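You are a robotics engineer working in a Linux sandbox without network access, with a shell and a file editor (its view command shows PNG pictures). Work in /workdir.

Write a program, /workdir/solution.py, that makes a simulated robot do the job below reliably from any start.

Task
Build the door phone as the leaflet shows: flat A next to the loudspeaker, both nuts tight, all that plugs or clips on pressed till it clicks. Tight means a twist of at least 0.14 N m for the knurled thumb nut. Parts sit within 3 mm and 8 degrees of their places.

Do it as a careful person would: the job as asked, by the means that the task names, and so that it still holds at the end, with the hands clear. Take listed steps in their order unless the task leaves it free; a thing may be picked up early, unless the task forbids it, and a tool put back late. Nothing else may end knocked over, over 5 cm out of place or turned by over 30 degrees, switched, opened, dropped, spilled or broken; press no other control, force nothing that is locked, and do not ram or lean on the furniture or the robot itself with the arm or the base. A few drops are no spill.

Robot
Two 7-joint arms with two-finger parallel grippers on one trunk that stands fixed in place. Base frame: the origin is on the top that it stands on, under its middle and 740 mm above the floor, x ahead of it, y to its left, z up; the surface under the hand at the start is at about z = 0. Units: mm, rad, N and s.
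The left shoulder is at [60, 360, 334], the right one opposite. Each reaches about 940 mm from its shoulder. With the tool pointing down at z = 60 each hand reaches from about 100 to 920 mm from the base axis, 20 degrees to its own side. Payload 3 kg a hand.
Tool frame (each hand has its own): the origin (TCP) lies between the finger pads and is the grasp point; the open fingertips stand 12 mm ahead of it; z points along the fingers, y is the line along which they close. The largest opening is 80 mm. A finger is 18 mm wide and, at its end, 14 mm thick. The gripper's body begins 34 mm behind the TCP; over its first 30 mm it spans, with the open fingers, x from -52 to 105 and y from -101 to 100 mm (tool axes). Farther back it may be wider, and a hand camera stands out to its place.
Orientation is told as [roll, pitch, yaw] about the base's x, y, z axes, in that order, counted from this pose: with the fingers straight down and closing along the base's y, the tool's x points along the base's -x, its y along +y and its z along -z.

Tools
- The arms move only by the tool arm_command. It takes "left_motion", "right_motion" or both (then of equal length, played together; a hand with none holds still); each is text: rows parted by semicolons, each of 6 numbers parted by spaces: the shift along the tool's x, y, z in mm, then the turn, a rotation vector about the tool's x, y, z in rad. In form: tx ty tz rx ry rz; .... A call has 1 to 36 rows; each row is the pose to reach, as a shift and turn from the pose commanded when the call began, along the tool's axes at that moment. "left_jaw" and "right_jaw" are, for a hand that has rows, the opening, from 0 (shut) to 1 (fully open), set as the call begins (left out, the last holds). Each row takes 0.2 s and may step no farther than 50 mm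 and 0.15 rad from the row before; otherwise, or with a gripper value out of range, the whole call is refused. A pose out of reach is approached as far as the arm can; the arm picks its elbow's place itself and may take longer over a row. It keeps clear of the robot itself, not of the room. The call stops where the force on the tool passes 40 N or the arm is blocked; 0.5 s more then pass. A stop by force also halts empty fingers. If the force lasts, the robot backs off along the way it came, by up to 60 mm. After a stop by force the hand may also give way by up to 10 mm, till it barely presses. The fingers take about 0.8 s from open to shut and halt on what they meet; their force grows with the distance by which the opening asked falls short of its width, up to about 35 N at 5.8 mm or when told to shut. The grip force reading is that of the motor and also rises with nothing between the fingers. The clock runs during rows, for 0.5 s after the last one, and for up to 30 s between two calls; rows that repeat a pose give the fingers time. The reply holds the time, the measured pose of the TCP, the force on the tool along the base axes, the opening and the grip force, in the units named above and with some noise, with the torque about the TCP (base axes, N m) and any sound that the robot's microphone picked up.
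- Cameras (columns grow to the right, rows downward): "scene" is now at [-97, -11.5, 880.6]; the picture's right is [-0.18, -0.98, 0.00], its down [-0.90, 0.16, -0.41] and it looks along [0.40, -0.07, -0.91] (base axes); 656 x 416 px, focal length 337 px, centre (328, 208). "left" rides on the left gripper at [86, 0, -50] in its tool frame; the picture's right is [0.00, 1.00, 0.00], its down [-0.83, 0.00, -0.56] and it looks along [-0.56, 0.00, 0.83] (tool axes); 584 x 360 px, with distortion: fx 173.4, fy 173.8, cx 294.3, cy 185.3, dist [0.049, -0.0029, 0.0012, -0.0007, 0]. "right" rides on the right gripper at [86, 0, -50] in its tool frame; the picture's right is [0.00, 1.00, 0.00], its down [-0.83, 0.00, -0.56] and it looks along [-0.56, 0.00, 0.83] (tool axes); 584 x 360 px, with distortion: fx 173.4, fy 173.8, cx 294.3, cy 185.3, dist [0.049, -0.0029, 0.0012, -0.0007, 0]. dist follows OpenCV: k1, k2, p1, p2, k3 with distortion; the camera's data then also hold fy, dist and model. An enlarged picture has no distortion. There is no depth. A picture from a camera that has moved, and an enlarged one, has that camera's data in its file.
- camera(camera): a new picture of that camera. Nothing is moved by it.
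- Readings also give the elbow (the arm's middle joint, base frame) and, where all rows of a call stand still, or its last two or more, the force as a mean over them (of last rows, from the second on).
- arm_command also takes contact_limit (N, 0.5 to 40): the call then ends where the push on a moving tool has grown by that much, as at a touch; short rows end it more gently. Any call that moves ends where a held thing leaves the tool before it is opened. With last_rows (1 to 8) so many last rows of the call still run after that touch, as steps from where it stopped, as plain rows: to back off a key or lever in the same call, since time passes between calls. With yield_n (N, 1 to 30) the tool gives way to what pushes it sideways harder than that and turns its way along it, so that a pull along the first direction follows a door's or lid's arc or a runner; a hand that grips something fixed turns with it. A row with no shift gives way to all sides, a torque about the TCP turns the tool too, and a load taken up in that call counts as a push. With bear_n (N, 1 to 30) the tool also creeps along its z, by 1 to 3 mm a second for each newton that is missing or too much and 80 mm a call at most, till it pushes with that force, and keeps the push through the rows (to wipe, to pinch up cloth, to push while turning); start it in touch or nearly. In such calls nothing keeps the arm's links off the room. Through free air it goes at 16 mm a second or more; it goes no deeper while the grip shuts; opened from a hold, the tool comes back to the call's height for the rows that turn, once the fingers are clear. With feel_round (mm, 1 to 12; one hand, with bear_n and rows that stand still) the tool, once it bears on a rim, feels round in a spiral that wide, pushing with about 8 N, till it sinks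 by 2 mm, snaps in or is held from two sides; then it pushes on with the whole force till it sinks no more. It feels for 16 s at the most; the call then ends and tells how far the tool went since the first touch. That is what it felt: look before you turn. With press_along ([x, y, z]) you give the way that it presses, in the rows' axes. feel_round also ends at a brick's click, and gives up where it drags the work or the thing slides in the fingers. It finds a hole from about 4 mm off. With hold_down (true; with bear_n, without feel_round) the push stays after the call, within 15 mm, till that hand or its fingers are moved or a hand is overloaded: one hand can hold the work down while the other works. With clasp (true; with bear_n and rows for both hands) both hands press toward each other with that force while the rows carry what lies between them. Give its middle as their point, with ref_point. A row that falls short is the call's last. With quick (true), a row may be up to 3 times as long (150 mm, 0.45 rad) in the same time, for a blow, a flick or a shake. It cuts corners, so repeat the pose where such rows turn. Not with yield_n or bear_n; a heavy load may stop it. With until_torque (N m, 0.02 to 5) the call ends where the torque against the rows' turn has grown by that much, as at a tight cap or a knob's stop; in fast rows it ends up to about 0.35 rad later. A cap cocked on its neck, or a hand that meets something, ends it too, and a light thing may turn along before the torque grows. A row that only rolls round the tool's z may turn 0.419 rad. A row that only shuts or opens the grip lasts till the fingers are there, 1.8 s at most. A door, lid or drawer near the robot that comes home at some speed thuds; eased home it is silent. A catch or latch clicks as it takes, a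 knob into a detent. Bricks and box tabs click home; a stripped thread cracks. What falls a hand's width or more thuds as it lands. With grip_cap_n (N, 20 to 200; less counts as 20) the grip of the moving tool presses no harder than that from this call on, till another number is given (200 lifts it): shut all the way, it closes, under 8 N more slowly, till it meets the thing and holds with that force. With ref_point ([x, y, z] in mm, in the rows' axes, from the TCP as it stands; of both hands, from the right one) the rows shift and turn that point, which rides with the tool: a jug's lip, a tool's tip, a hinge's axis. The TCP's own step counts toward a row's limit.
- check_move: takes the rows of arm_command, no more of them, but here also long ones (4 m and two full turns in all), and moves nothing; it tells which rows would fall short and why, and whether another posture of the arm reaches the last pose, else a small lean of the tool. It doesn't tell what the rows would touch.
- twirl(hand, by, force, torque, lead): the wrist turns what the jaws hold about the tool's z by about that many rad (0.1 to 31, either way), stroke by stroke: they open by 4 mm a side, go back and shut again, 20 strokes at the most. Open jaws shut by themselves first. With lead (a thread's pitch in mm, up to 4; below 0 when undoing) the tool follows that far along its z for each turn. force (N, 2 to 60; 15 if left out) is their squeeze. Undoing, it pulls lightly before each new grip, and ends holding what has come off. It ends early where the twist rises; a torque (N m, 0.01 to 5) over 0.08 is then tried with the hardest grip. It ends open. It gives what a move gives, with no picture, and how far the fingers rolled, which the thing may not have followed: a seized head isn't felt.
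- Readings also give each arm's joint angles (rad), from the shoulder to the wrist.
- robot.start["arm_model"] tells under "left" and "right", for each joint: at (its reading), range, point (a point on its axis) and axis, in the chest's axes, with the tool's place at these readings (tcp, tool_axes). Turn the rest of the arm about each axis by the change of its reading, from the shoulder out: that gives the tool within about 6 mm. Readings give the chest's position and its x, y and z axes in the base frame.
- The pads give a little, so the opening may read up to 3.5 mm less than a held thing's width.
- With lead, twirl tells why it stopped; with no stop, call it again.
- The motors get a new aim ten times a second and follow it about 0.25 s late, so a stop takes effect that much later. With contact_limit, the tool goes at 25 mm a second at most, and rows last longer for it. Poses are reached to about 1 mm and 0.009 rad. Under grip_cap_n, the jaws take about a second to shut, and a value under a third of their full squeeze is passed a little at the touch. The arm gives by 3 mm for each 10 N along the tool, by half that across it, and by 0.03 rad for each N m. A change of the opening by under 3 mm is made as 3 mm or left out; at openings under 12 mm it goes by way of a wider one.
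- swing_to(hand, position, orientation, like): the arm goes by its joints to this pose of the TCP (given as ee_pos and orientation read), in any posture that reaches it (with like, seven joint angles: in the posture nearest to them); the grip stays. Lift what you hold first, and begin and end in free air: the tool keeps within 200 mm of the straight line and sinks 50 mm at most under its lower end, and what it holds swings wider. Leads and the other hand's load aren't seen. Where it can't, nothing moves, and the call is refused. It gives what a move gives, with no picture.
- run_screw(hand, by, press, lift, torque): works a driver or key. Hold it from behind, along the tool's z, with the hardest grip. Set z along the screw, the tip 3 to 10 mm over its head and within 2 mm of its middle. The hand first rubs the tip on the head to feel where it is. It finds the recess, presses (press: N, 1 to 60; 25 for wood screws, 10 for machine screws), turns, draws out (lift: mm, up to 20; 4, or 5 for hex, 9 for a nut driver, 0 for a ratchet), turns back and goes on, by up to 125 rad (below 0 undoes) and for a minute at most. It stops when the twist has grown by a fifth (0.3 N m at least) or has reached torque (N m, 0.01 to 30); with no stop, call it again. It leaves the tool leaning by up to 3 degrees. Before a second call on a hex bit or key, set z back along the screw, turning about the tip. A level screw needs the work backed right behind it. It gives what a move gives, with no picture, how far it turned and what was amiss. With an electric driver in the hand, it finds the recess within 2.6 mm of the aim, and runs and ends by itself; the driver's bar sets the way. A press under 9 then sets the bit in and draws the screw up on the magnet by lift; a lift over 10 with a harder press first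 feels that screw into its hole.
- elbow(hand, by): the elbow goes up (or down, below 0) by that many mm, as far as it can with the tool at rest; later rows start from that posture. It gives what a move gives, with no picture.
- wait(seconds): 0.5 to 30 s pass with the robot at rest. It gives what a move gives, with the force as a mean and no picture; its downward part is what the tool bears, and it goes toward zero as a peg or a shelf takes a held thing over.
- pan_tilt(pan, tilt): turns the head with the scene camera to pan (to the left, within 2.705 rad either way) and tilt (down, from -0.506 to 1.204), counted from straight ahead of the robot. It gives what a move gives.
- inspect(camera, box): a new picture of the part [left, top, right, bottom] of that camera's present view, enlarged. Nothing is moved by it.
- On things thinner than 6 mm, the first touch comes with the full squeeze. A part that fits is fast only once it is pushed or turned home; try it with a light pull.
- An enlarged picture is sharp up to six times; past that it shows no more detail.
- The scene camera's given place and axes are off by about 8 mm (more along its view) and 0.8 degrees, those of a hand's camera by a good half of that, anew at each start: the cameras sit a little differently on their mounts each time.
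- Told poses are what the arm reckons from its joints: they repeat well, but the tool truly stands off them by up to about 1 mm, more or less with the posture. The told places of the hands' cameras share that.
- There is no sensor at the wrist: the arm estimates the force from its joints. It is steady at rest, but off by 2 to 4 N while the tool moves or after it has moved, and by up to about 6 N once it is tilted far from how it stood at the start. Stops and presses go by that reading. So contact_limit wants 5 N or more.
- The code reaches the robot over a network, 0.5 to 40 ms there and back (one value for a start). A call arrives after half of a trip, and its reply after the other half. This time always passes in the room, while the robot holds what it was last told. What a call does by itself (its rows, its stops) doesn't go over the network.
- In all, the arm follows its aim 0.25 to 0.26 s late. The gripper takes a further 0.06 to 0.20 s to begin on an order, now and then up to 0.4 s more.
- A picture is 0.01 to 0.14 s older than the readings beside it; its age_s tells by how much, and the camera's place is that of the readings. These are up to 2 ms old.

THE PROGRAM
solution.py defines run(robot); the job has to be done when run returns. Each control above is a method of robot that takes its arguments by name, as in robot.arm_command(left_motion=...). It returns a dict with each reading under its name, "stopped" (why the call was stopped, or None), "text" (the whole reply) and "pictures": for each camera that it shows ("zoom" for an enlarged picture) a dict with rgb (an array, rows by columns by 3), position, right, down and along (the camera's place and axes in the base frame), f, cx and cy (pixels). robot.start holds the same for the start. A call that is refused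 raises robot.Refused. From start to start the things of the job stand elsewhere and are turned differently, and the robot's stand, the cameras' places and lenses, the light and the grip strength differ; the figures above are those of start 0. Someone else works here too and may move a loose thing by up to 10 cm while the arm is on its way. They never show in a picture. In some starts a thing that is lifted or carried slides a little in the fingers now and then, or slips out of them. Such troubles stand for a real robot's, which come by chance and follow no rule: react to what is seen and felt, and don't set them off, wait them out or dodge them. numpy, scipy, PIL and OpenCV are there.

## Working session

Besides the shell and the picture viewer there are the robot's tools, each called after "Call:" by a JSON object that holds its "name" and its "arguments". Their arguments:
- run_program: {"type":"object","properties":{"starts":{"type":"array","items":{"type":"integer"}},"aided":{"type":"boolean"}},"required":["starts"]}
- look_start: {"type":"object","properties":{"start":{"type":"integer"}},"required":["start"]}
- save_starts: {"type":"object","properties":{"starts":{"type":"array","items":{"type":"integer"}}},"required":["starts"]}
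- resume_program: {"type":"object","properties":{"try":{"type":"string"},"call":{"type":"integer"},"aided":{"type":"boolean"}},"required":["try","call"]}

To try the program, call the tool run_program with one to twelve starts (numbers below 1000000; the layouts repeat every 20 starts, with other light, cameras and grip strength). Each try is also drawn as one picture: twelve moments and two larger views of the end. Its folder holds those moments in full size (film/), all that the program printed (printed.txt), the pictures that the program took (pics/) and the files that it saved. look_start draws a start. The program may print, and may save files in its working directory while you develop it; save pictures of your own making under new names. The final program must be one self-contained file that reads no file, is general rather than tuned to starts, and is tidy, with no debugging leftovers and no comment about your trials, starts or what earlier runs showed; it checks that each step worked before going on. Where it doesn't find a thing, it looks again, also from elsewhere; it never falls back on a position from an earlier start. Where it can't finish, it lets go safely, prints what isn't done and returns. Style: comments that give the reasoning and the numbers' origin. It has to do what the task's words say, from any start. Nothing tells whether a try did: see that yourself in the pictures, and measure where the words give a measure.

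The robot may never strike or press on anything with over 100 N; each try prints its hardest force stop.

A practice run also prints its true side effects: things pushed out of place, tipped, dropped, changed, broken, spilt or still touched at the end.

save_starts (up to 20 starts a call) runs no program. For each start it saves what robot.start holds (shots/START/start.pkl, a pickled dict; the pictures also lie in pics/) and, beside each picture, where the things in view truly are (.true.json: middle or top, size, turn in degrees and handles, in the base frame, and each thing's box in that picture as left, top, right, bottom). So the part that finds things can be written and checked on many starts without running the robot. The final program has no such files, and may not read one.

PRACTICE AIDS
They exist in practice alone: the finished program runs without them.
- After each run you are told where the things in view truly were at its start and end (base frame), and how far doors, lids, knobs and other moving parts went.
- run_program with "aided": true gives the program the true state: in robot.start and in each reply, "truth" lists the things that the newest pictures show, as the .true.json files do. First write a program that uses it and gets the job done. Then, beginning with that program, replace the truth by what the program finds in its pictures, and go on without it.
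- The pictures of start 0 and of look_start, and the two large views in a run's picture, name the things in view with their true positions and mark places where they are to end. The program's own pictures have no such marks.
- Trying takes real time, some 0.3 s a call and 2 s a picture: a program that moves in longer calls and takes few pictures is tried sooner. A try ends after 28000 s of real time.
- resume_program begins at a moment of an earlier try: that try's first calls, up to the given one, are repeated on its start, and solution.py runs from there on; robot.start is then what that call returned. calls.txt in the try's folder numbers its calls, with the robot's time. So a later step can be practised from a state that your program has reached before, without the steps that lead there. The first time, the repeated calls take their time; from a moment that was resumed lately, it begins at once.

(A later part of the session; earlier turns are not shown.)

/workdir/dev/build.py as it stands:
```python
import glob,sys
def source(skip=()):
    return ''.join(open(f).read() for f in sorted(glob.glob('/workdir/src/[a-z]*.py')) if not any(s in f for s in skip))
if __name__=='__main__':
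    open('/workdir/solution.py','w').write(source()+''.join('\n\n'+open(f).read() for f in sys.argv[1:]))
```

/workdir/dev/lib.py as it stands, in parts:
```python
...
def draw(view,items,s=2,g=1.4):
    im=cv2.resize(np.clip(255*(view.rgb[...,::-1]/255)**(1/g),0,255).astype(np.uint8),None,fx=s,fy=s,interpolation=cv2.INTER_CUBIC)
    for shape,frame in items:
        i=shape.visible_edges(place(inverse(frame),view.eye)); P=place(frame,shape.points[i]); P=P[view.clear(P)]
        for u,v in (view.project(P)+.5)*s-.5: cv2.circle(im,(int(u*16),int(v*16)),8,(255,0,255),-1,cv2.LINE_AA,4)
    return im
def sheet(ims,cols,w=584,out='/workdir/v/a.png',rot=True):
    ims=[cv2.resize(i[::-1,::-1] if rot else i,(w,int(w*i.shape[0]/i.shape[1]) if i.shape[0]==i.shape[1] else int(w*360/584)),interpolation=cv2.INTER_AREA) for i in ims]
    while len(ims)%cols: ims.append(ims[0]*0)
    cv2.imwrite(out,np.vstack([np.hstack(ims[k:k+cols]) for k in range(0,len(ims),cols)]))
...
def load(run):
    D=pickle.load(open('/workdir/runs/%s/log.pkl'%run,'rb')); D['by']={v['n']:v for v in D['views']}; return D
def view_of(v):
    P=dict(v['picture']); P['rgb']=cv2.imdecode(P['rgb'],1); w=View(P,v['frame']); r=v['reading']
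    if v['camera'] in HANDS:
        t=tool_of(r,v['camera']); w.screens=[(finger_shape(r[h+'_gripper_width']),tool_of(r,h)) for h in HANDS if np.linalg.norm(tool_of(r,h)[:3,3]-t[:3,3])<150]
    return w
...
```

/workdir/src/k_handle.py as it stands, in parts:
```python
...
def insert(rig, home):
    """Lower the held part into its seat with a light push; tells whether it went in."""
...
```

```bash
cd /workdir && cat runs/026_start7/printed.txt | cut -c1-200; echo; cat runs/026_start0/printed.txt | cut -c1-200 | head -40; cat dev/dims.py
```

```text
  55   68 survey: missing [] low []
  55   68 == take camera module (89s)
  58  102 look r True True 0.70 [211.7 284.3  13.8] moved 2.7 err[-0.3  0.3 -1.2] tilt 0/0 yaw -127/-128
  61  106 look r False True 0.66 [210.7 285.   13.8] moved 1.2 err[-1.3  1.  -1.2] tilt 0/0 yaw -127/-128
  64  111 gripped r w29.1/30 open +12.0 lean 15/15 [ 0.    2.3  19.57]
  67  113 hold 0.90 change [-0.51  0.46  0.2  -0.01 -0.    0.01] err[-1.3  1.3  0. ] tilt 0/0 yaw -127/-128
  67  113 == set_down  (128s)
  71  121 > arm_c r [412.7  80.1  29.8] F [1.  0.5 1.3] stopped in row 13 (right hand): TOUCH, as far along as the tool got
  73  123 == take camera module (139s)
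  77  129 look r True True 0.58 [411.3  80.5  23. ] moved 1.8 err[-0.7  0.5 -1. ] tilt 0/0 yaw -89/-90
  80  133 look r False True 0.55 [411.4  80.4  22.7] moved 0.3 err[-0.6  0.4 -1.3] tilt 0/0 yaw -90/-90
  83  138 gripped r w12.8/14 open +12.0 lean 0/0 [ 0.    0.   31.25]
  86  140 hold 0.88 change [-0.62  0.12 -0.19  0.   -0.01  0.01] err[-0.4  1.1 -0.6] tilt 0/0 yaw -89/-90
  86  140 == seat_part camera module (156s)
  91  145 hold 0.87 change [-0.15 -0.01 -0.16 -0.    0.   -0.  ] err[-0.2  0.8 -1. ] tilt 0/1 yaw -90/-91
  92  145 chassis [339.71  80.26   8.88] change [-0.18 -0.52 -0.05] 0.92/420
  95  148 hold 0.82 change [-0.31  0.16 -0.04 -0.    0.    0.  ] err[ 0.1  1.3 -1.6] tilt 0/1 yaw -89/-90
  95  148 chassis [339.99  80.28   8.8 ] change [-0.02  0.29 -0.08] 0.92/264
  98  152 > arm_c r [339.9 170.2  54. ] F [ 2.5  1.6 -0.9] stopped in row 3 (right hand): TOUCH, as far along as the tool got
 103  158 > arm_c r [339.9 171.5  50.4] F [-1.6 -1.6 18.8] heard: snap
 103  158 pressed 33.0 F [-3.9  0.2 18. ] left -1.0
 104  159 inserted True [-0.1   1.5  -0.96] F [3.2 4.3 7.1]
 107  162 chassis [339.85  80.09   9.01] change [ 0.19 -0.14  0.21] 0.73/502
 107  162 SITS True 0.78 [-0.84 -0.01 -1.18] err[-0.4  1.4 -1.8] tilt 1/1 yaw -90/-90
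 107  162 == take loudspeaker (191s)
 111  168 look r True True 0.73 [319.8 270.6  17.1] moved 3.2 err[-0.2  0.6  0.1] tilt 0/0
 114  174 look r False True 0.63 [319.7 270.2  17.5] moved 0.6 err[-0.3  0.2  0.5] tilt 0/0
 117  179 gripped r w33.9/36 open +12.0 lean 0/0 [-0.    0.   19.75]
 119  181 > arm_c r [319.4 270.1  86.3] F [-0.7  1.1 -1. ] stopped in row 2 (right hand): the held thing left the tool; the commanded pose is now the measured one
loudspeaker: the loudspeaker slipped out of the fingers
 119  181 == hunt  (210s)
 122  185 == take loudspeaker (212s)
 125  195 look r True True 0.71 [315.1 277.3  17. ] moved 0.9 err[-0.9  0.3 -0. ] tilt 0/0
 127  198 look r False True 0.67 [315.6 277.4  17.5] moved 0.7 err[-0.4  0.4  0.5] tilt 0/0
 130  204 gripped r w34.6/36 open +12.0 lean 0/0 [-0.    0.   19.75]
 133  205 hold 0.91 change [ 0.02 -0.46 -0.03 -0.   -0.    0.  ] err[-0.7  0.3  0.1] tilt 0/0
 133  205 == seat_part loudspeaker (232s)
 138  210 hold 0.91 change [-0.33  0.2  -0.29  0.    0.    0.  ] err[-0.6  0.8 -0.1] tilt 0/0
 139  210 chassis [339.57  80.25   8.88] change [-0.16 -0.28 -0.13] 0.77/460
 142  213 hold 0.93 change [ 0.26  0.02  0.28 -0.    0.    0.  ] err[-1.   1.   0.3] tilt 0/1
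 142  213 chassis [339.55  80.36   8.94] change [-0.11 -0.02  0.06] 0.76/515
 147  218 pressed 12.0 F [-0.5 -2.8 11.5] left 1.0
 148  220 inserted True [0.38 0.24 0.98] F [ 1.1 -0.5  6. ]
 151  223 chassis [339.35  80.54   8.93] change [-0.18 -0.2  -0.01] 0.76/973
 151  223 SITS True 0.93 [-0.11  0.02  0.68] err[-0.7  0.7  0.1] tilt 0/0
 151  223 == take fob reader (254s)
 155  228 look r True True 0.67 [213.8 109.8   5.6] moved 5.7 err[-2.2 -1.2 -4.4] tilt 0/0 yaw 48/49
 157  230 look r False True 0.71 [214.4 110.4   8.3] moved 2.8 err[-1.6 -0.6 -1.7] tilt 0/0 yaw 48/49
 159  231 look r False True 0.70 [214.4 110.5   8. ] moved 0.3 err[-1.6 -0.5 -2. ] tilt 0/0 yaw 48/49
 162  237 gripped r w39.0/40 open +12.0 lean 0/0 [ 0.    0.   19.75]
 165  239 hold 0.80 change [-1.2   0.28 -0.52 -0.01 -0.01  0.01] err[-2.3 -1.5 -2.4] tilt 0/0 yaw 49/48
 165  239 == seat_part fob reader (269s)
 169  244 hold 0.86 change [ 0.01 -0.41  0.67  0.01  0.01 -0.01] err[ 0.   2.3 -1. ] tilt 1/1 yaw -90/-91
 170  244 chassis [339.65  80.21   8.7 ] change [ 0.32  0.3  -0.23] 0.90/322
 173  247 hold 0.82 change [ 0.04 -0.37 -0.06 -0.   -0.01 -0.  ] err[ 0.5  2.  -1.7] tilt 1/0 yaw -90/-90
 173  247 chassis [339.53  80.13   9.  ] change [ 0.09 -0.13  0.29] 0.86/494
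 176  251 > arm_c r [340.1 -11.7  39.4] F [0.  0.2 0.1] stopped in row 3 (right hand): TOUCH, as far along as the tool got
 179  255 > arm_c r [340.3 -11.1  38.2] F [-3.8 -1.1 15.8] heard: snap
 179  255 pressed 33.0 F [-5.  -1.8 15.1] left -1.2
 180  256 inserted True [ 0.44  1.88 -1.09] F [-1.4  2.   4.9]
 183  259 chassis [339.67  80.02   8.57] change [ 0.11  0.14 -0.43] 0.79/917
 183  259 SITS False 0.81 [-1.45  0.21 -1.84] err[ 0.2  1.5 -2.9] tilt 0/0 yaw -89/-90
fob reader: the fob reader doesn't sit right
 183  259 == take fob reader (299s)
 188  264 look r True True 0.66 [340.2 -10.1  25.6] moved 1.6 err[ 0.2  1.9 -4.4] tilt 0/0 yaw -89/-90
 190  265 look r False True 0.64 [340.2 -10.5  26.8] moved 1.4 err[ 0.2  1.5 -3.2] tilt 0/0 yaw -89/-90
 193  271 gripped r w39.0/40 open +12.0 lean 0/0 [ 0.    0.   22.25]
 194  272 > arm_c r [340.6 -10.2  51.7] F [ 1.6 -1.3 -0.4] heard: pop
 196  273 hold 0.84 change [-0.25  0.38  1.08 -0.01 -0.    0.01] err[-0.   2.  -1.6] tilt 0/0 yaw -89/-90
 196  273 == seat_part fob reader (313s)
 198  273 hold 0.86 change [-0.19 -0.2  -0.09 -0.    0.    0.  ] err[ 0.1  2.1 -2.1] tilt 0/1 yaw -89/-90
 199  273 chassis [339.58  79.23   8.75] change [ 0.79 -0.09  0.18] 0.89/316
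 203  277 hold 0.85 change [ 0.37 -0.05  0.16 -0.   -0.    0.  ] err[-0.3  2.5 -2.2] tilt 0/1 yaw -89/-91
 203  277 chassis [339.74  78.98   9.01] change [0.25 0.16 0.26] 0.86/485
 206  280 > arm_c r [339.8 -13.1  44.2] F [0.3 1.5 1.5] stopped in row 3 (right hand): TOUCH, as far along as the tool got
 211  287 > arm_c r [340.3 -11.1  39.3] F [-4.   2.8 21.3] heard: snap
 211  287 pressed 33.0 F [-5.4  3.6 20.7] left -1.8
 212  288 inserted True [ 0.48  2.2  -1.68] F [-0.2  6.2  5. ]
 215  291 chassis [339.99  79.44   8.63] change [-0.45  0.25 -0.38] 0.78/915
 215  291 SITS False 0.79 [-1.71  0.26 -2.11] err[ 0.5  2.2 -3.1] tilt 0/0 yaw -90/-91
fob reader: the fob reader doesn't sit right
 215  291 == take fob reader (344s)
 220  296 look r True True 0.65 [340.3 -10.6  25.6] moved 1.4 err[ 0.3  2.4 -4.4] tilt 0/0 yaw -90/-91
 223  298 look r False True 0.61 [340.3 -10.7  27. ] moved 1.4 err[ 0.3  2.3 -3. ] tilt 0/0 yaw -90/-91
 227  304 gripped r w39.0/40 open +12.0 lean 0/0 [ 0.    0.   22.25]
 228  305 > arm_c r [340.  -10.9  52.2] F [ 1.7  0.  -0.5] heard: pop
 230  306 hold 0.87 change [ 0.08 -0.13  0.64  0.   -0.   -0.  ] err[ 0.4  2.5 -1.8] tilt 0/0 yaw -90/-91
 230  306 == seat_part fob reader (359s)
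 232  307 hold 0.86 change [-0.32 -0.1   0.21  0.    0.    0.  ] err[-0.1  2.6 -1.2] tilt 0/1 yaw -89/-90
 233  307 chassis [339.23  79.23   8.81] change [ 0.21 -0.75  0.18] 0.88/320
 237  311 hold 0.87 change [ 0.2   0.23  0.01  0.    0.01 -0.  ] err[ 0.2  2.3 -1.9] tilt 0/0 yaw -90/-91
 237  311 chassis [339.24  79.21   8.75] change [ 0.02  0.   -0.06] 0.86/485
 240  314 > arm_c r [339.8 -12.4  44.4] F [1.2 2.2 1. ] stopped in row 3 (right hand): TOUCH, as far along as the tool got
 245  321 > arm_c r [339.8 -11.   40.3] F [-2.6  1.9 21.9] heard: snap
 245  321 pressed 33.0 F [-2.   0.3 21.4] left -1.2
 246  322 inserted True [ 0.52  1.94 -1.23] F [2.1 6.2 5. ]
 249  325 chassis [339.58  79.72   8.76] change [-0.51  0.35  0.01] 0.80/909
 249  325 SITS False 0.81 [-1.5   0.19 -1.97] err[ 0.   2.3 -2.9] tilt 0/0 yaw -89/-90
fob reader: the fob reader doesn't sit right
 249  325 == take fob reader (390s)
 253  328 look r True True 0.64 [340.  -10.6  25.5] moved 1.6 err[ 0.   2.4 -4.5] tilt 0/0 yaw -89/-90
 255  330 look r False True 0.62 [339.7 -10.8  26.9] moved 1.4 err[-0.3  2.2 -3.1] tilt 0/0 yaw -89/-90
 258  336 gripped r w39.0/40 open +12.0 lean 0/0 [ 0.    0.   22.25]
 259  337 > arm_c r [339.7 -10.2  52.1] F [ 0.5  0.4 -0.6] heard: pop
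 261  337 hold 0.84 change [ 0.02 -0.68  1.31  0.01 -0.01 -0.01] err[-0.3  1.9 -1.8] tilt 1/0 yaw -90/-90
 261  337 == seat_part fob reader (403s)
 264  339 hold 0.86 change [-0.51  0.08 -0.35 -0.01  0.    0.01] err[ 0.3  2.4 -2.1] tilt 0/1 yaw -89/-90
 265  339 chassis [338.82  79.08   8.78] change [ 0.64 -0.77  0.03] 0.88/322
 268  342 hold 0.85 change [ 0.14  0.2   0.03 -0.    0.    0.01] err[ 0.1  2.  -1.6] tilt 0/1 yaw -89/-91
 268  342 chassis [339.08  78.91   9.  ] change [0.17 0.26 0.22] 0.86/491
 274  349 > arm_c r [339.2 -10.8  39.7] F [-0.9  0.9 19.1] heard: snap
 274  349 pressed 33.0 F [-0.7  0.9 18.5] left -1.6
 275  350 inserted True [ 0.27  2.24 -1.57] F [1.  3.8 6.4]
 278  354 chassis [338.83  79.46   8.76] change [-0.55 -0.24 -0.24] 0.79/913
 278  354 SITS False 0.80 [-1.6   0.25 -2.07] err[ 0.3  2.1 -2.9] tilt 0/0 yaw -90/-90
fob reader: the fob reader doesn't sit right
 278  354 == take fob reader (430s)
 283  358 look r True True 0.65 [339.4 -10.7  25.6] moved 1.5 err[ 0.4  2.3 -4.4] tilt 0/0 yaw -90/-90
 285  360 look r False True 0.64 [339.2 -10.6  26.8] moved 1.2 err[ 0.2  2.4 -3.2] tilt 0/0 yaw -90/-90
 289  366 gripped r w39.0/40 open +12.0 lean 0/0 [ 0.    0.   22.75]
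 290  367 > arm_c r [339.2 -10.8  52. ] F [ 0.7  0.4 -1. ] heard: pop
 292  368 hold 0.87 change [ 0.39  0.01  0.96 -0.   -0.01  0.  ] err[-0.5  2.6 -1.6] tilt 0/0 yaw -90/-90
 292  368 == seat_part fob reader (448s)
 294  368 hold 0.86 change [ 0.08 -0.17 -0.37 -0.    0.    0.01] err[-0.7  2.7 -1.6] tilt 0/1 yaw -89/-90
 295  368 chassis [338.71  78.66   8.58] change [ 0.79 -0.12 -0.18] 0.90/314
 298  372 hold 0.86 change [-0.53  0.05  0.29 -0.   -0.    0.  ] err[-0.5  3.1 -2.3] tilt 0/1 yaw -89/-90
 298  372 chassis [338.8   79.14   8.81] change [-0.48  0.09  0.23] 0.87/489
 304  379 > arm_c r [339.3 -10.8  40.1] F [-2.7 -1.2 20.5] heard: snap
 304  379 pressed 33.0 F [-3.5 -1.3 18.4] left -1.7
 305  380 inserted True [ 0.26  2.58 -1.69] F [0.3 2.7 6.9]
 308  383 chassis [338.87  79.26   8.47] change [-0.12  0.06 -0.34] 0.79/905
 308  383 SITS False 0.80 [-1.58  0.22 -2.06] err[ 0.4  1.9 -3.2] tilt 0/0 yaw -90/-91
fob reader: the fob reader doesn't sit right
 308  383 == take fob reader (475s)
 312  387 look r True True 0.66 [339.5 -11.1  25.7] moved 1.1 err[ 0.5  1.9 -4.3] tilt 0/0 yaw -90/-91
 314  389 look r False True 0.62 [339.4 -10.9  26.9] moved 1.2 err[ 0.4  2.1 -3.1] tilt 0/0 yaw -90/-91
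 317  395 gripped r w39.0/40 open +12.0 lean 0/0 [ 0.    0.   22.75]
 318  396 > arm_c r [339.7 -11.2  52.1] F [ 1.7  0.7 -0.1] heard: pop
 320  397 hold 0.85 change [-0.07  0.33  1.08 -0.   -0.    0.01] err[ 0.   2.3 -1.4] tilt 1/0 yaw -89/-91
 320  397 == seat_part fob reader (490s)
 323  398 hold 0.86 change [ 0.12 -0.26 -0.06  0.01 -0.   -0.01] err[-0.5  2.7 -1.5] tilt 0/1 yaw -89/-90
 324  398 chassis [338.79  78.89   8.79] change [ 0.37 -0.08  0.32] 0.88/308
 327  401 hold 0.84 change [-0.18  0.06  0.05 -0.    0.    0.01] err[ 0.1  2.6 -1.4] tilt 0/1 yaw -89/-90
 327  401 chassis [338.96  78.86   9.  ] change [0.03 0.17 0.21] 0.86/489
 330  405 > arm_c r [339.1 -13.9  45.4] F [0.5 1.2 2. ] stopped in row 3 (right hand): TOUCH, as far along as the tool got
 336  412 > arm_c r [339.4 -11.3  39.6] F [0.9 0.4 1.5] heard: snap / stopped in row 3 (right hand): the force on the tool passed its limit at 60 N (the readings are from after the stop); the commande
 336  412 pressed 33.0 F [-0.2 -0.7  0.5] left -2.4
 336  412 inserted True [ 0.34  2.64 -2.44] F [0.9 0.4 1.5]
 339  415 chassis [339.19  79.38   8.77] change [-0.52  0.23 -0.22] 0.79/915
 339  415 SITS False 0.80 [-1.62  0.2  -2.12] err[ 0.7  2.1 -3. ] tilt 0/0 yaw -90/-91
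fob reader: the fob reader doesn't sit right
 339  415 == take fob reader (524s)
 343  419 look r True True 0.66 [339.3 -11.   25.5] moved 1.6 err[ 0.3  2.  -4.5] tilt 0/0 yaw -90/-91
 345  421 look r False True 0.62 [339.4 -10.7  26.7] moved 1.3 err[ 0.4  2.3 -3.3] tilt 0/0 yaw -90/-91
 349  427 gripped r w39.0/40 open +12.0 lean 0/0 [ 0.    0.   22.75]
 350  428 > arm_c r [339.3 -10.8  51.3] F [0.9 0.4 0.3] heard: pop
 352  429 hold 0.86 change [ 0.23  0.21  1.22 -0.   -0.01  0.01] err[-0.4  2.4 -1.4] tilt 1/0 yaw -90/-91
 352  429 == seat_part fob reader (539s)
 354  430 hold 0.86 change [-0.35 -0.15 -0.32  0.    0.    0.  ] err[ 0.2  2.9 -2. ] tilt 0/1 yaw -89/-91
 355  430 chassis [339.    79.12   8.65] change [ 0.26 -0.19 -0.12] 0.89/317
 358  433 hold 0.84 change [ 0.2   0.21  0.1  -0.    0.01  0.  ] err[-0.3  2.4 -1.6] tilt 0/1 yaw -89/-91
 358  433 chassis [338.93  79.     8.95] change [ 0.12 -0.07  0.3 ] 0.87/487
 361  436 > arm_c r [338.5 -13.6  44.8] F [ 2.  -0.2  2.4] stopped in row 3 (right hand): TOUCH, as far along as the tool got
 363  439 pressed 12.0 F [-3.1 -3.4 12.1] left 3.3
 367  444 pressed 33.0 F [-5.1 -5.4 31.9] left 2.7
 368  445 inserted True [0.42 0.69 2.86] F [2.  2.1 6. ]
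 370  448 == press_home  (575s)
 376  460 > arm_c l [339.1 -13.5  52.5] F [ 1.4  1.3 -1.1] stopped in row 11 (left hand): TOUCH, as far along as the tool got
 380  465 > arm_c l [339.4 -13.3  51.4] F [-3.4  9.  22.4] heard: snap
 380  465 pressed 33.0 F [-5.3  8.3 24.1] left 0.5
 383  467 chassis [339.83  78.96   8.55] change [ 0.04  0.9  -0.41] 0.77/672
 383  467 SITS False 0.82 [ 1.94 -0.14 -2.38] err[ 0.5 -2.  -3.5] tilt 1/0 yaw -90/-90
fob reader: the fob reader doesn't sit right
 383  467 == take fob reader (602s)
 387  471 look l True True 0.68 [340.1 -15.1  25.5] moved 1.1 err[ 0.1 -2.1 -4.5] tilt 1/0 yaw -90/-90
 389  474 look l False True 0.67 [340.2 -14.7  27. ] moved 1.5 err[ 0.2 -1.7 -3. ] tilt 1/0 yaw -90/-90
 393  480 gripped l w39.0/40 open +12.0 lean 1/0 [-0.    0.   22.75]
 395  481 > arm_c l [341.9 -15.3  98.9] F [ 0.3 -1.6 -2.6] heard: pop
 396  481 hold 0.86 change [ 1.5   0.06  0.31 -0.   -0.06  0.  ] err[-0.  -1.4 -1.6] tilt 3/4 yaw -90/-90
 396  481 == seat_part fob reader (620s)
 399  483 hold 0.85 change [-0.4   0.08  0.01 -0.    0.   -0.  ] err[ 1.  -2.1 -2.5] tilt 0/1 yaw -89/-89
 400  483 chassis [340.22  79.61   8.67] change [-0.65  0.39  0.12] 0.90/550
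 404  487 hold 0.85 change [ 0.11 -0.14  0.33  0.    0.    0.  ] err[ 0.3 -1.2 -1.7] tilt 0/1 yaw -89/-89
 404  487 chassis [340.17  79.71   8.66] change [-0.09 -0.05 -0.01] 0.89/409
 407  490 > arm_c l [339.9 -13.3  44.9] F [ 2.1 -0.3 -2.1] stopped in row 3 (left hand): TOUCH, as far along as the tool got
 411  496 > arm_c l [340.  -14.5  40.9] F [ 2.8 -2.1  8.3] heard: snap
 411  496 pressed 33.0 F [ 2.2 -4.1  9.6] left -1.5
 412  497 inserted True [-0.08 -1.22 -1.48] F [ 4.1 -3.9  1.8]
 415  500 chassis [340.01  80.3    8.64] change [-0.6  -0.16 -0.02] 0.76/690
 415  500 SITS False 0.81 [ 1.71 -0.17 -2.16] err[ 0.5 -1.4 -3.2] tilt 1/0 yaw -90/-90
fob reader: the fob reader doesn't sit right
 415  500 == take fob reader (653s)
 419  504 look l True True 0.68 [340.3 -13.6  25.6] moved 1.2 err[ 0.3 -1.6 -4.4] tilt 1/0 yaw -90/-90
 421  506 look l False True 0.66 [340.3 -13.5  26.6] moved 1.0 err[ 0.3 -1.5 -3.4] tilt 1/0 yaw -90/-90
 424  511 gripped l w39.0/40 open +12.0 lean 1/0 [-0.    0.   22.75]
 426  513 > arm_c l [341.6 -14.   97.2] F [ 1.2 -0.3 -2.7] heard: pop
 427  513 hold 0.84 change [ 1.42  0.44  0.79 -0.02 -0.09 -0.01] err[ 0.7 -1.4 -1.7] tilt 5/5 yaw -90/-90
 427  513 == seat_part fob reader (671s)
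 430  515 hold 0.85 change [-0.04  0.32 -0.21 -0.   -0.   -0.  ] err[ 1.2 -1.4 -2.3] tilt 0/1 yaw -89/-89
 431  515 chassis [341.09  75.63  10.5 ] change [4.68 1.05 1.87] 0.89/494
 434  518 hold 0.83 change [-0.39  0.02  0.69  0.01 -0.    0.01] err[ 0.8 -1.2 -2.2] tilt 0/2 yaw -89/-89
 434  518 chassis [340.97  75.55  10.62] change [ 0.08 -0.12  0.12] 0.86/422
 439  524 > arm_c l [341.  -18.4  42.9] F [ 1.3  2.  10.4] heard: snap
 439  524 pressed 33.0 F [ 0.3  0.7 11.5] left -1.1
 440  525 inserted True [ 0.24 -1.01 -1.07] F [2.8 0.1 2.6]
 443  528 chassis [340.84  75.85  10.49] change [-0.3  -0.12 -0.12] 0.76/693
 443  528 SITS False 0.82 [ 1.65 -0.21 -2.09] err[ 0.7 -1.7 -3. ] tilt 1/1 yaw -89/-89
fob reader: the fob reader doesn't sit right
 443  528 == take fob reader (696s)
 447  532 look l True True 0.68 [341.3 -18.2  28. ] moved 1.2 err[ 0.3 -2.2 -4. ] tilt 1/1 yaw -89/-89
 449  534 look l False True 0.66 [341.2 -18.4  29.3] moved 1.3 err[ 0.2 -2.4 -2.7] tilt 1/1 yaw -89/-89
 453  540 gripped l w39.0/40 open +12.0 lean 1/0 [-0.    0.   22.75]
 456  542 hold 0.84 change [ 2.75  0.26  0.3  -0.01 -0.23  0.  ] err[ 1.1 -0.7 -1.6] tilt 13/14 yaw -89/-89
 456  542 == seat_part fob reader (713s)
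 458  543 hold 0.82 change [ 2.35 -0.05 -1.13 -0.   -0.15 -0.  ] err[ 0.8 -1.1 -1.6] tilt 8/9 yaw -89/-89
 458  543 == seat_part fob reader (716s)
 461  545 hold 0.91 change [ 2.47  0.02 -1.2  -0.   -0.14  0.  ] err[ 0.9 -0.7 -1.9] tilt 8/9 yaw -89/-89
 461  545 == seat_part fob reader (721s)
 463  546 hold 0.96 change [ 2.84 -0.04 -1.29 -0.   -0.14  0.  ] err[ 0.5  0.3 -1.9] tilt 8/9 yaw -89/-89
 463  546 == seat_part fob reader (724s)
 465  547 hold 0.92 change [ 1.55  0.19 -0.89 -0.   -0.1   0.  ] err[ 0.9  0.9 -1.2] tilt 5/9 yaw -89/-89
 465  547 == seat_part fob reader (728s)
 467  548 hold 0.93 change [ 3.22 -0.14 -1.34 -0.   -0.19 -0.  ] err[ 1.2 -0.3 -1.9] tilt 11/9 yaw -89/-90
 467  548 == set_down  (731s)
 469  552 > swing l [338.  -29.9 145.3] F [ 0.6  0.4 -3.4] heard: thud / stopped (left hand): the held thing left the tool; the commanded pose is now the measured one
fob reader: the fob reader slipped out of the fingers
Stopped: gave up on the fob reader.
Not built in: fob reader, name plate A, name plate B, name plate C, bell push, bell push, bell push, cover, thumb nut, thumb nut, lens bezel, rain hood.
 470  555 end (741s)

  55   61 survey: missing [] low []
  55   61 == take camera module (83s)
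  59   99 look r True True 0.68 [164.   95.3  14.1] moved 1.2 err[-0.   0.3 -0.9] tilt 0/0 yaw 136/136
  61  101 look r False True 0.67 [164.2  95.1  13.7] moved 0.5 err[ 0.2  0.1 -1.3] tilt 0/0 yaw 136/136
  64  107 gripped r w29.1/30 open +12.0 lean 0/0 [ 0.    0.   20.75]
  67  109 hold 0.74 change [-1.   -0.31  0.29  0.01  0.   -0.  ] err[ 0.8 -0.7 -0.9] tilt 0/0 yaw 135/136
  67  109 == seat_part camera module (115s)
camera module: the right arm finds no way to [290.  18.  75.]
  68  110 == seat_part camera module (116s)
camera module: the right arm finds no way to [290.  18.  75.]
  68  110 == seat_part camera module (116s)
camera module: the right arm finds no way to [290.  18.  75.]
  68  110 == seat_part camera module (117s)
camera module: the right arm finds no way to [290.  18.  75.]
  68  110 == seat_part camera module (117s)
camera module: the right arm finds no way to [290.  18.  75.]
  68  110 == seat_part camera module (117s)
camera module: the right arm finds no way to [290.  18.  75.]
  68  110 == seat_part camera module (117s)
camera module: the right arm finds no way to [290.  18.  75.]
  68  110 == seat_part camera module (117s)
camera module: the right arm finds no way to [290.  18.  75.]
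  68  110 == seat_part camera module (117s)
camera module: the right arm finds no way to [290.  18.  75.]
  68  110 == seat_part camera module (117s)
camera module: the right arm finds no way to [290.  18.  75.]
Stopped: gave up on the camera module.
  68  110 == set_down  (117s)
Not built in: camera module, loudspeaker, fob reader, name plate A, name plate B, name plate C, bell push, bell push, bell push, cover, thumb nut, thumb nut, lens bezel, rain hood.
  77  128 end (134s)
import sys,pickle; sys.path.insert(0,'/workdir/dev')
from lib import *
def fit_dims(make,dims,free,obs,reaches=(2,1.2,0.8,0.6),sig=2.0,loose=(3,0.03)):
    """obs: list of [view, frame]; every view has its own pose nudge"""
    d0=dict(dims)
    for reach in reaches:
        sh=make(**dims)
        for o in obs: o[1]=fit_edges(sh,o[1],[o[0]],leeway(o[1],np.eye(3),[loose[0]]*3,[loose[1]]*3),(reach,))[0]
        ms=[EdgeMatch(sh,o[1],o[0],reach) for o in obs]
        dP=[]
        for k in free:
            s2=make(**{**dims,k:dims[k]+0.01}); E=s2.ends[sh.edge]; dP.append((E[:,0]+sh.share[:,None]*(E[:,1]-E[:,0])-sh.points)/0.01)
        dP=np.array(dP); n=len(free); x=np.zeros(n+6*len(obs)); probes=np.diag([0.05]*3+[0.002]*3)
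        for tol in reach*np.array([.8,.6,.45,.35,.3]):
            H=np.diag(np.r_[np.ones(n)/sig**2,np.tile([1/loose[0]**2]*3+[1/loose[1]**2]*3,len(obs))]); g=-H@x
            for j,(m,o) in enumerate(zip(ms,obs)):
                F=nudged(o[1],x[n+6*j:n+6*j+6]); P=m.points+np.tensordot(x[:n],dP[:,m.index],1); b=m.moved(place(F,P))
                J=np.zeros((len(P),len(x)))
                for k in range(n): J[:,k]=(m.moved(place(F,P+0.01*dP[k,m.index]))-b)/0.01
                for k in range(6): J[:,n+6*j+k]=(m.moved(place(nudged(F,probes[k]),P))-b)/probes[k,k]
                r,w=m.misses(place(F,P),tol); W=J.T*w/0.09; H+=W@J; g+=W@r
            x+=np.linalg.solve(H,g)
        for i,k in enumerate(free): dims[k]+=x[i]
        for j,o in enumerate(obs): o[1]=nudged(o[1],x[n+6*j:n+6*j+6])
    sd=np.sqrt(np.diag(np.linalg.inv(H)))
    print(' '.join('%s=%.2f(%.2f)'%(k,dims[k],sd[i]) for i,k in enumerate(free)))
    return dims
YAW=lambda d: turn(EZ*np.radians(d))
```

```bash
cd /workdir && cat > /tmp/a.py <<'E'
import sys; sys.path.insert(0,'/workdir/dev')
from lib import *
D=load('026_start7')
print(sorted(D['by']))
for t in D['by'][55]['truth']: print(t)
for t in D['by'][183]['truth']: print(t)
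E
OPENBLAS_NUM_THREADS=1 python3 /tmp/a.py | cut -c1-330; cat dev/d_parts.py | head -60
```

```text
[3, 4, 6, 9, 13, 16, 19, 22, 23, 24, 25, 26, 27, 28, 31, 34, 39, 42, 46, 49, 50, 51, 52, 53, 54, 55, 58, 61, 67, 77, 80, 86, 91, 92, 95, 107, 111, 114, 122, 125, 127, 133, 138, 139, 142, 151, 155, 157, 159, 165, 169, 170, 173, 183, 188, 190, 196, 198, 199, 203, 215, 220, 223, 230, 232, 233, 237, 249, 253, 255, 261, 264, 265, 268
{'name': 'round loudspeaker', 'centre': [320.0, 270.0, 17.0], 'size': [36.0, 36.0, 16.0], 'yaw': -90.0, 'tilt': 0, 'foot_top_z': [9.0, 25.0]}
{'name': 'red name plate', 'centre': [374.0, -309.0, 7.0], 'size': [14.0, 26.0, 25.0], 'yaw': 55.0, 'tilt': 90, 'foot_top_z': [0.0, 14.0]}
{'name': 'yellow name plate', 'centre': [331.0, -301.0, 13.0], 'size': [14.0, 26.0, 25.0], 'yaw': -82.0, 'tilt': 0, 'foot_top_z': [0.0, 25.0]}
{'name': 'teal name plate', 'centre': [305.0, -110.0, 23.0], 'size': [14.0, 26.0, 25.0], 'yaw': -90.0, 'tilt': 0, 'foot_top_z': [10.0, 35.0]}
{'name': 'door phone cover', 'centre': [475.0, 80.0, 24.0], 'size': [276.0, 58.0, 30.0], 'yaw': -90.0, 'tilt': 0, 'foot_top_z': [9.0, 39.0]}
{'name': 'camera module', 'centre': [212.0, 284.0, 15.0], 'size': [30.0, 30.0, 29.0], 'yaw': -128.0, 'tilt': 0, 'foot_top_z': [0.0, 29.0]}
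{'name': 'fob reader', 'centre': [216.0, 111.0, 10.0], 'size': [28.0, 40.0, 19.0], 'yaw': 49.0, 'tilt': 0, 'foot_top_z': [0.0, 19.0]}
{'name': 'steel bell push', 'centre': [478.0, -85.0, 15.0], 'size': [13.0, 13.0, 26.0], 'yaw': 103.0, 'tilt': 90, 'foot_top_z': [7.0, 23.0]}
{'name': 'steel bell push', 'centre': [319.0, -194.0, 15.0], 'size': [13.0, 13.0, 26.0], 'yaw': -35.0, 'tilt': 90, 'foot_top_z': [7.0, 23.0]}
{'name': 'steel bell push', 'centre': [439.0, -180.0, 15.0], 'size': [13.0, 13.0, 26.0], 'yaw': -145.0, 'tilt': 90, 'foot_top_z': [7.0, 23.0]}
{'name': 'knurled thumb nut', 'centre': [440.0, -93.0, 17.0], 'size': [20.0, 20.0, 15.0], 'yaw': 28.0, 'tilt': 0, 'foot_top_z': [9.0, 24.0]}
{'name': 'knurled thumb nut', 'centre': [405.0, -160.0, 17.0], 'size': [20.0, 20.0, 15.0], 'yaw': -166.0, 'tilt': 0, 'foot_top_z': [9.0, 24.0]}
{'name': 'lens bezel', 'centre': [438.0, -323.0, 6.0], 'size': [26.0, 26.0, 12.0], 'yaw': 121.0, 'tilt': 0, 'foot_top_z': [0.0, 12.0]}
{'name': 'rain hood', 'centre': [468.0, 312.0, 35.0], 'size': [65.0, 65.0, 52.0], 'yaw': -23.0, 'tilt': 0, 'foot_top_z': [9.0, 61.0]}
{'name': 'door phone leaflet', 'centre': [633.0, 80.0, 133.0], 'size': [420.0, 193.0, 265.0], 'yaw': -90.0, 'tilt': 0, 'foot_top_z': [0.0, 265.0]}
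{'name': 'green job board', 'centre': [390.0, 80.0, 9.0], 'size': [720.0, 270.0, 17.0], 'yaw': -90.0, 'tilt': 0, 'foot_top_z': [0.0, 17.0]}
{'name': 'round loudspeaker', 'centre': [340.0, 128.0, 27.0], 'size': [36.0, 36.0, 16.0], 'yaw': -100.0, 'tilt': 0, 'foot_top_z': [19.0, 35.0]}
{'name': 'red name plate', 'centre': [374.0, -309.0, 7.0], 'size': [14.0, 26.0, 25.0], 'yaw': 55.0, 'tilt': 90, 'foot_top_z': [0.0, 14.0]}
{'name': 'yellow name plate', 'centre': [331.0, -301.0, 13.0], 'size': [14.0, 26.0, 25.0], 'yaw': -82.0, 'tilt': 0, 'foot_top_z': [0.0, 25.0]}
{'name': 'teal name plate', 'centre': [305.0, -110.0, 23.0], 'size': [14.0, 26.0, 25.0], 'yaw': -90.0, 'tilt': 0, 'foot_top_z': [10.0, 35.0]}
{'name': 'door phone cover', 'centre': [475.0, 80.0, 24.0], 'size': [276.0, 58.0, 30.0], 'yaw': -90.0, 'tilt': 0, 'foot_top_z': [9.0, 39.0]}
{'name': 'camera module', 'centre': [340.0, 170.0, 35.0], 'size': [30.0, 30.0, 29.0], 'yaw': -90.0, 'tilt': 1, 'foot_top_z': [20.0, 50.0]}
{'name': 'fob reader', 'centre': [340.0, -12.0, 30.0], 'size': [28.0, 40.0, 19.0], 'yaw': -90.0, 'tilt': 0, 'foot_top_z': [20.0, 39.0]}
{'name': 'steel bell push', 'centre': [478.0, -85.0, 15.0], 'size': [13.0, 13.0, 26.0], 'yaw': 103.0, 'tilt': 90, 'foot_top_z': [7.0, 23.0]}
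{'name': 'steel bell push', 'centre': [319.0, -194.0, 15.0], 'size': [13.0, 13.0, 26.0], 'yaw': -35.0, 'tilt': 90, 'foot_top_z': [7.0, 23.0]}
{'name': 'steel bell push', 'centre': [439.0, -180.0, 15.0], 'size': [13.0, 13.0, 26.0], 'yaw': -145.0, 'tilt': 90, 'foot_top_z': [7.0, 23.0]}
{'name': 'knurled thumb nut', 'centre': [440.0, -93.0, 17.0], 'size': [20.0, 20.0, 15.0], 'yaw': 28.0, 'tilt': 0, 'foot_top_z': [9.0, 24.0]}
{'name': 'knurled thumb nut', 'centre': [405.0, -160.0, 17.0], 'size': [20.0, 20.0, 15.0], 'yaw': -166.0, 'tilt': 0, 'foot_top_z': [9.0, 24.0]}
{'name': 'lens bezel', 'centre': [438.0, -323.0, 6.0], 'size': [26.0, 26.0, 12.0], 'yaw': 121.0, 'tilt': 0, 'foot_top_z': [0.0, 12.0]}
{'name': 'rain hood', 'centre': [468.0, 312.0, 35.0], 'size': [65.0, 65.0, 52.0], 'yaw': -23.0, 'tilt': 0, 'foot_top_z': [9.0, 61.0]}
{'name': 'door phone chassis', 'centre': [340.0, 80.0, 30.0], 'size': [284.0, 66.0, 42.0], 'yaw': -90.0, 'tilt': 0, 'foot_top_z': [9.0, 51.0]}
{'name': 'green job board', 'centre': [390.0, 80.0, 9.0], 'size': [720.0, 270.0, 17.0], 'yaw': -90.0, 'tilt': 0, 'foot_top_z': [0.0, 17.0]}
from dims import *
S=pickle.load(open('/workdir/runs/004_start0/shots_a.pkl','rb'))
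def disc(d,z,c,at=(0,0)): return [(ring(d,z,at),c)]
def band(a,b,z,c): return sweep(ring(a,z),c,ring(b,z))
def camera(w,z0,z1,ld,lz,lc,gd,sw,sl,sy):
    return Shape(sweep(rect(20,20,0),'dark',rect(20,20,z0))+sweep('green',rect(w,w,z0),'green',rect(w,w,z1),'green')+sweep(ring(ld,z1),'dark',ring(ld,lz-lc),'dark',ring(ld-2*lc,lz),'dark',ring(gd,lz),'glass')+[(rect(sw,sl,z1+.1,(0,sy)),'white')],0.7)
def fob(w,l,z0,z1,sw,sl,sy,r0,r1,r2,t,ry):
    f=sweep(rect(18,26,0),'dark',rect(18,26,z0))+sweep('blue',rect(w,l,z0),'blue',rect(w,l,z1),'blue')+[(rect(sw,sl,z1+.1,(0,sy)),'white')]
    for r in (r0,r1,r2): f+=sweep(ring(r+t,z1+.1,(0,ry)),'copper',ring(r-t,z1+.1,(0,ry)))
    return Shape(f,0.7)
def speaker(d,h,a,b): return Shape(sweep(ring(d,0),'steel',ring(d,h),'grey',ring(a,h),'dark',ring(b,h),'grey'),0.7)
def plate(w,l,z0,z1,fw,fl): return Shape(sweep(rect(fw,fl,0),'red',rect(fw,fl,z0))+sweep('red',rect(w,l,z0),'red',rect(w,l,z1),'red'),0.7)
def push(d,z0,z1,c,s,e): return Shape(sweep('dark',ring(s-2*e,0),'dark',ring(s,e),'dark',ring(s,z0),'steel',ring(d,z0),'steel',ring(d,z1-c),'steel',ring(d-2*c,z1),'steel'),0.7)
def nut(d,h,t): return Shape(sweep(ring(d,0),'dark',ring(d,h-1),'dark',ring(t,h),'dark'),0.7)
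def bezel(d,h,c,g): return Shape(sweep(ring(d,0),'dark',ring(d,h-c),'dark',ring(d-2*c,h),'dark',ring(g,h),'glass'),0.7)
ims=[]
def do(make,d,ids,F,fixed=()):
    sh=make(**d); obs=[[View(S[i][1],told(S[i][1])),F] for i in ids]
    for o in obs: o[1],sc,_=fit_edges(sh,o[1],[o[0]],leeway(o[1],np.eye(3),[4,4,2],[.01,.01,.2]),(6,3,2,1)); print(round(sc,2),end=' ')
    d=fit_dims(make,d,[k for k in d if k not in fixed],obs,(1.5,1.2,.8,.6,.5),loose=(2,.01)); sh=make(**d)
    print([np.round(o[1][:3,3],1) for o in obs], obs[0][1][:3,2].round(3))
    ims.append(draw(obs[1][0],[(sh,obs[1][1])],1)[:356][::-1,::-1])
do(camera,dict(w=30,z0=6,z1=17,ld=14,lz=29,lc=1,gd=8,sw=20,sl=4,sy=-11),(3,4,5),pose([164,95,0],YAW(136)),('w','lz'))
do(fob,dict(w=28,l=40,z0=6,z1=19,sw=18,sl=4,sy=-16,r0=15,r1=19.5,r2=24,t=1,ry=0),(6,7,8),pose([159,175,0],YAW(102)),('w','l','z1'))
do(speaker,dict(d=36,h=16,a=31,b=10),(0,1,2),pose([256,124,9]),('d',))
do(plate,dict(w=14,l=26,z0=7.5,z1=25,fw=11,fl=23),(19,20,21),pose([303,-411,9],YAW(-109)),('l','z1'))
a=np.array([np.cos(-1.15),np.sin(-1.15),0]); X=np.array(S[25][0]); print(X)
do(push,dict(d=13,z0=7.5,z1=26,c=1,s=8,e=1),(25,26,27),pose(np.r_[X[:2],15.5]-13*a,frame_along(a,EZ)),('z1',))
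do(nut,dict(d=20,h=15,t=19),(28,29,30),pose([*S[28][0][:2],9]))
do(bezel,dict(d=26,h=12,c=1,g=18),(31,32,33),pose([304,-495,0]),('d',))
ims.append(ims[0]*0)
cv2.imwrite('/workdir/v/a.png',np.vstack([np.hstack([cv2.resize(i,(480,293)) for i in ims[k:k+4]]) for k in (0,4)]))
```

```bash
cd /workdir && cat > /tmp/a.py <<'E'
import sys; sys.path.insert(0,'/workdir/dev')
from lib import *
D=load('026_start7')
ims=[]
for n in (169,91,159,80):
    v=view_of(D['by'][n]); ims.append(draw(v,[],2,1.6))
sheet(ims,2,800)
E
OPENBLAS_NUM_THREADS=1 python3 /tmp/a.py
```

```text
(no output)
```

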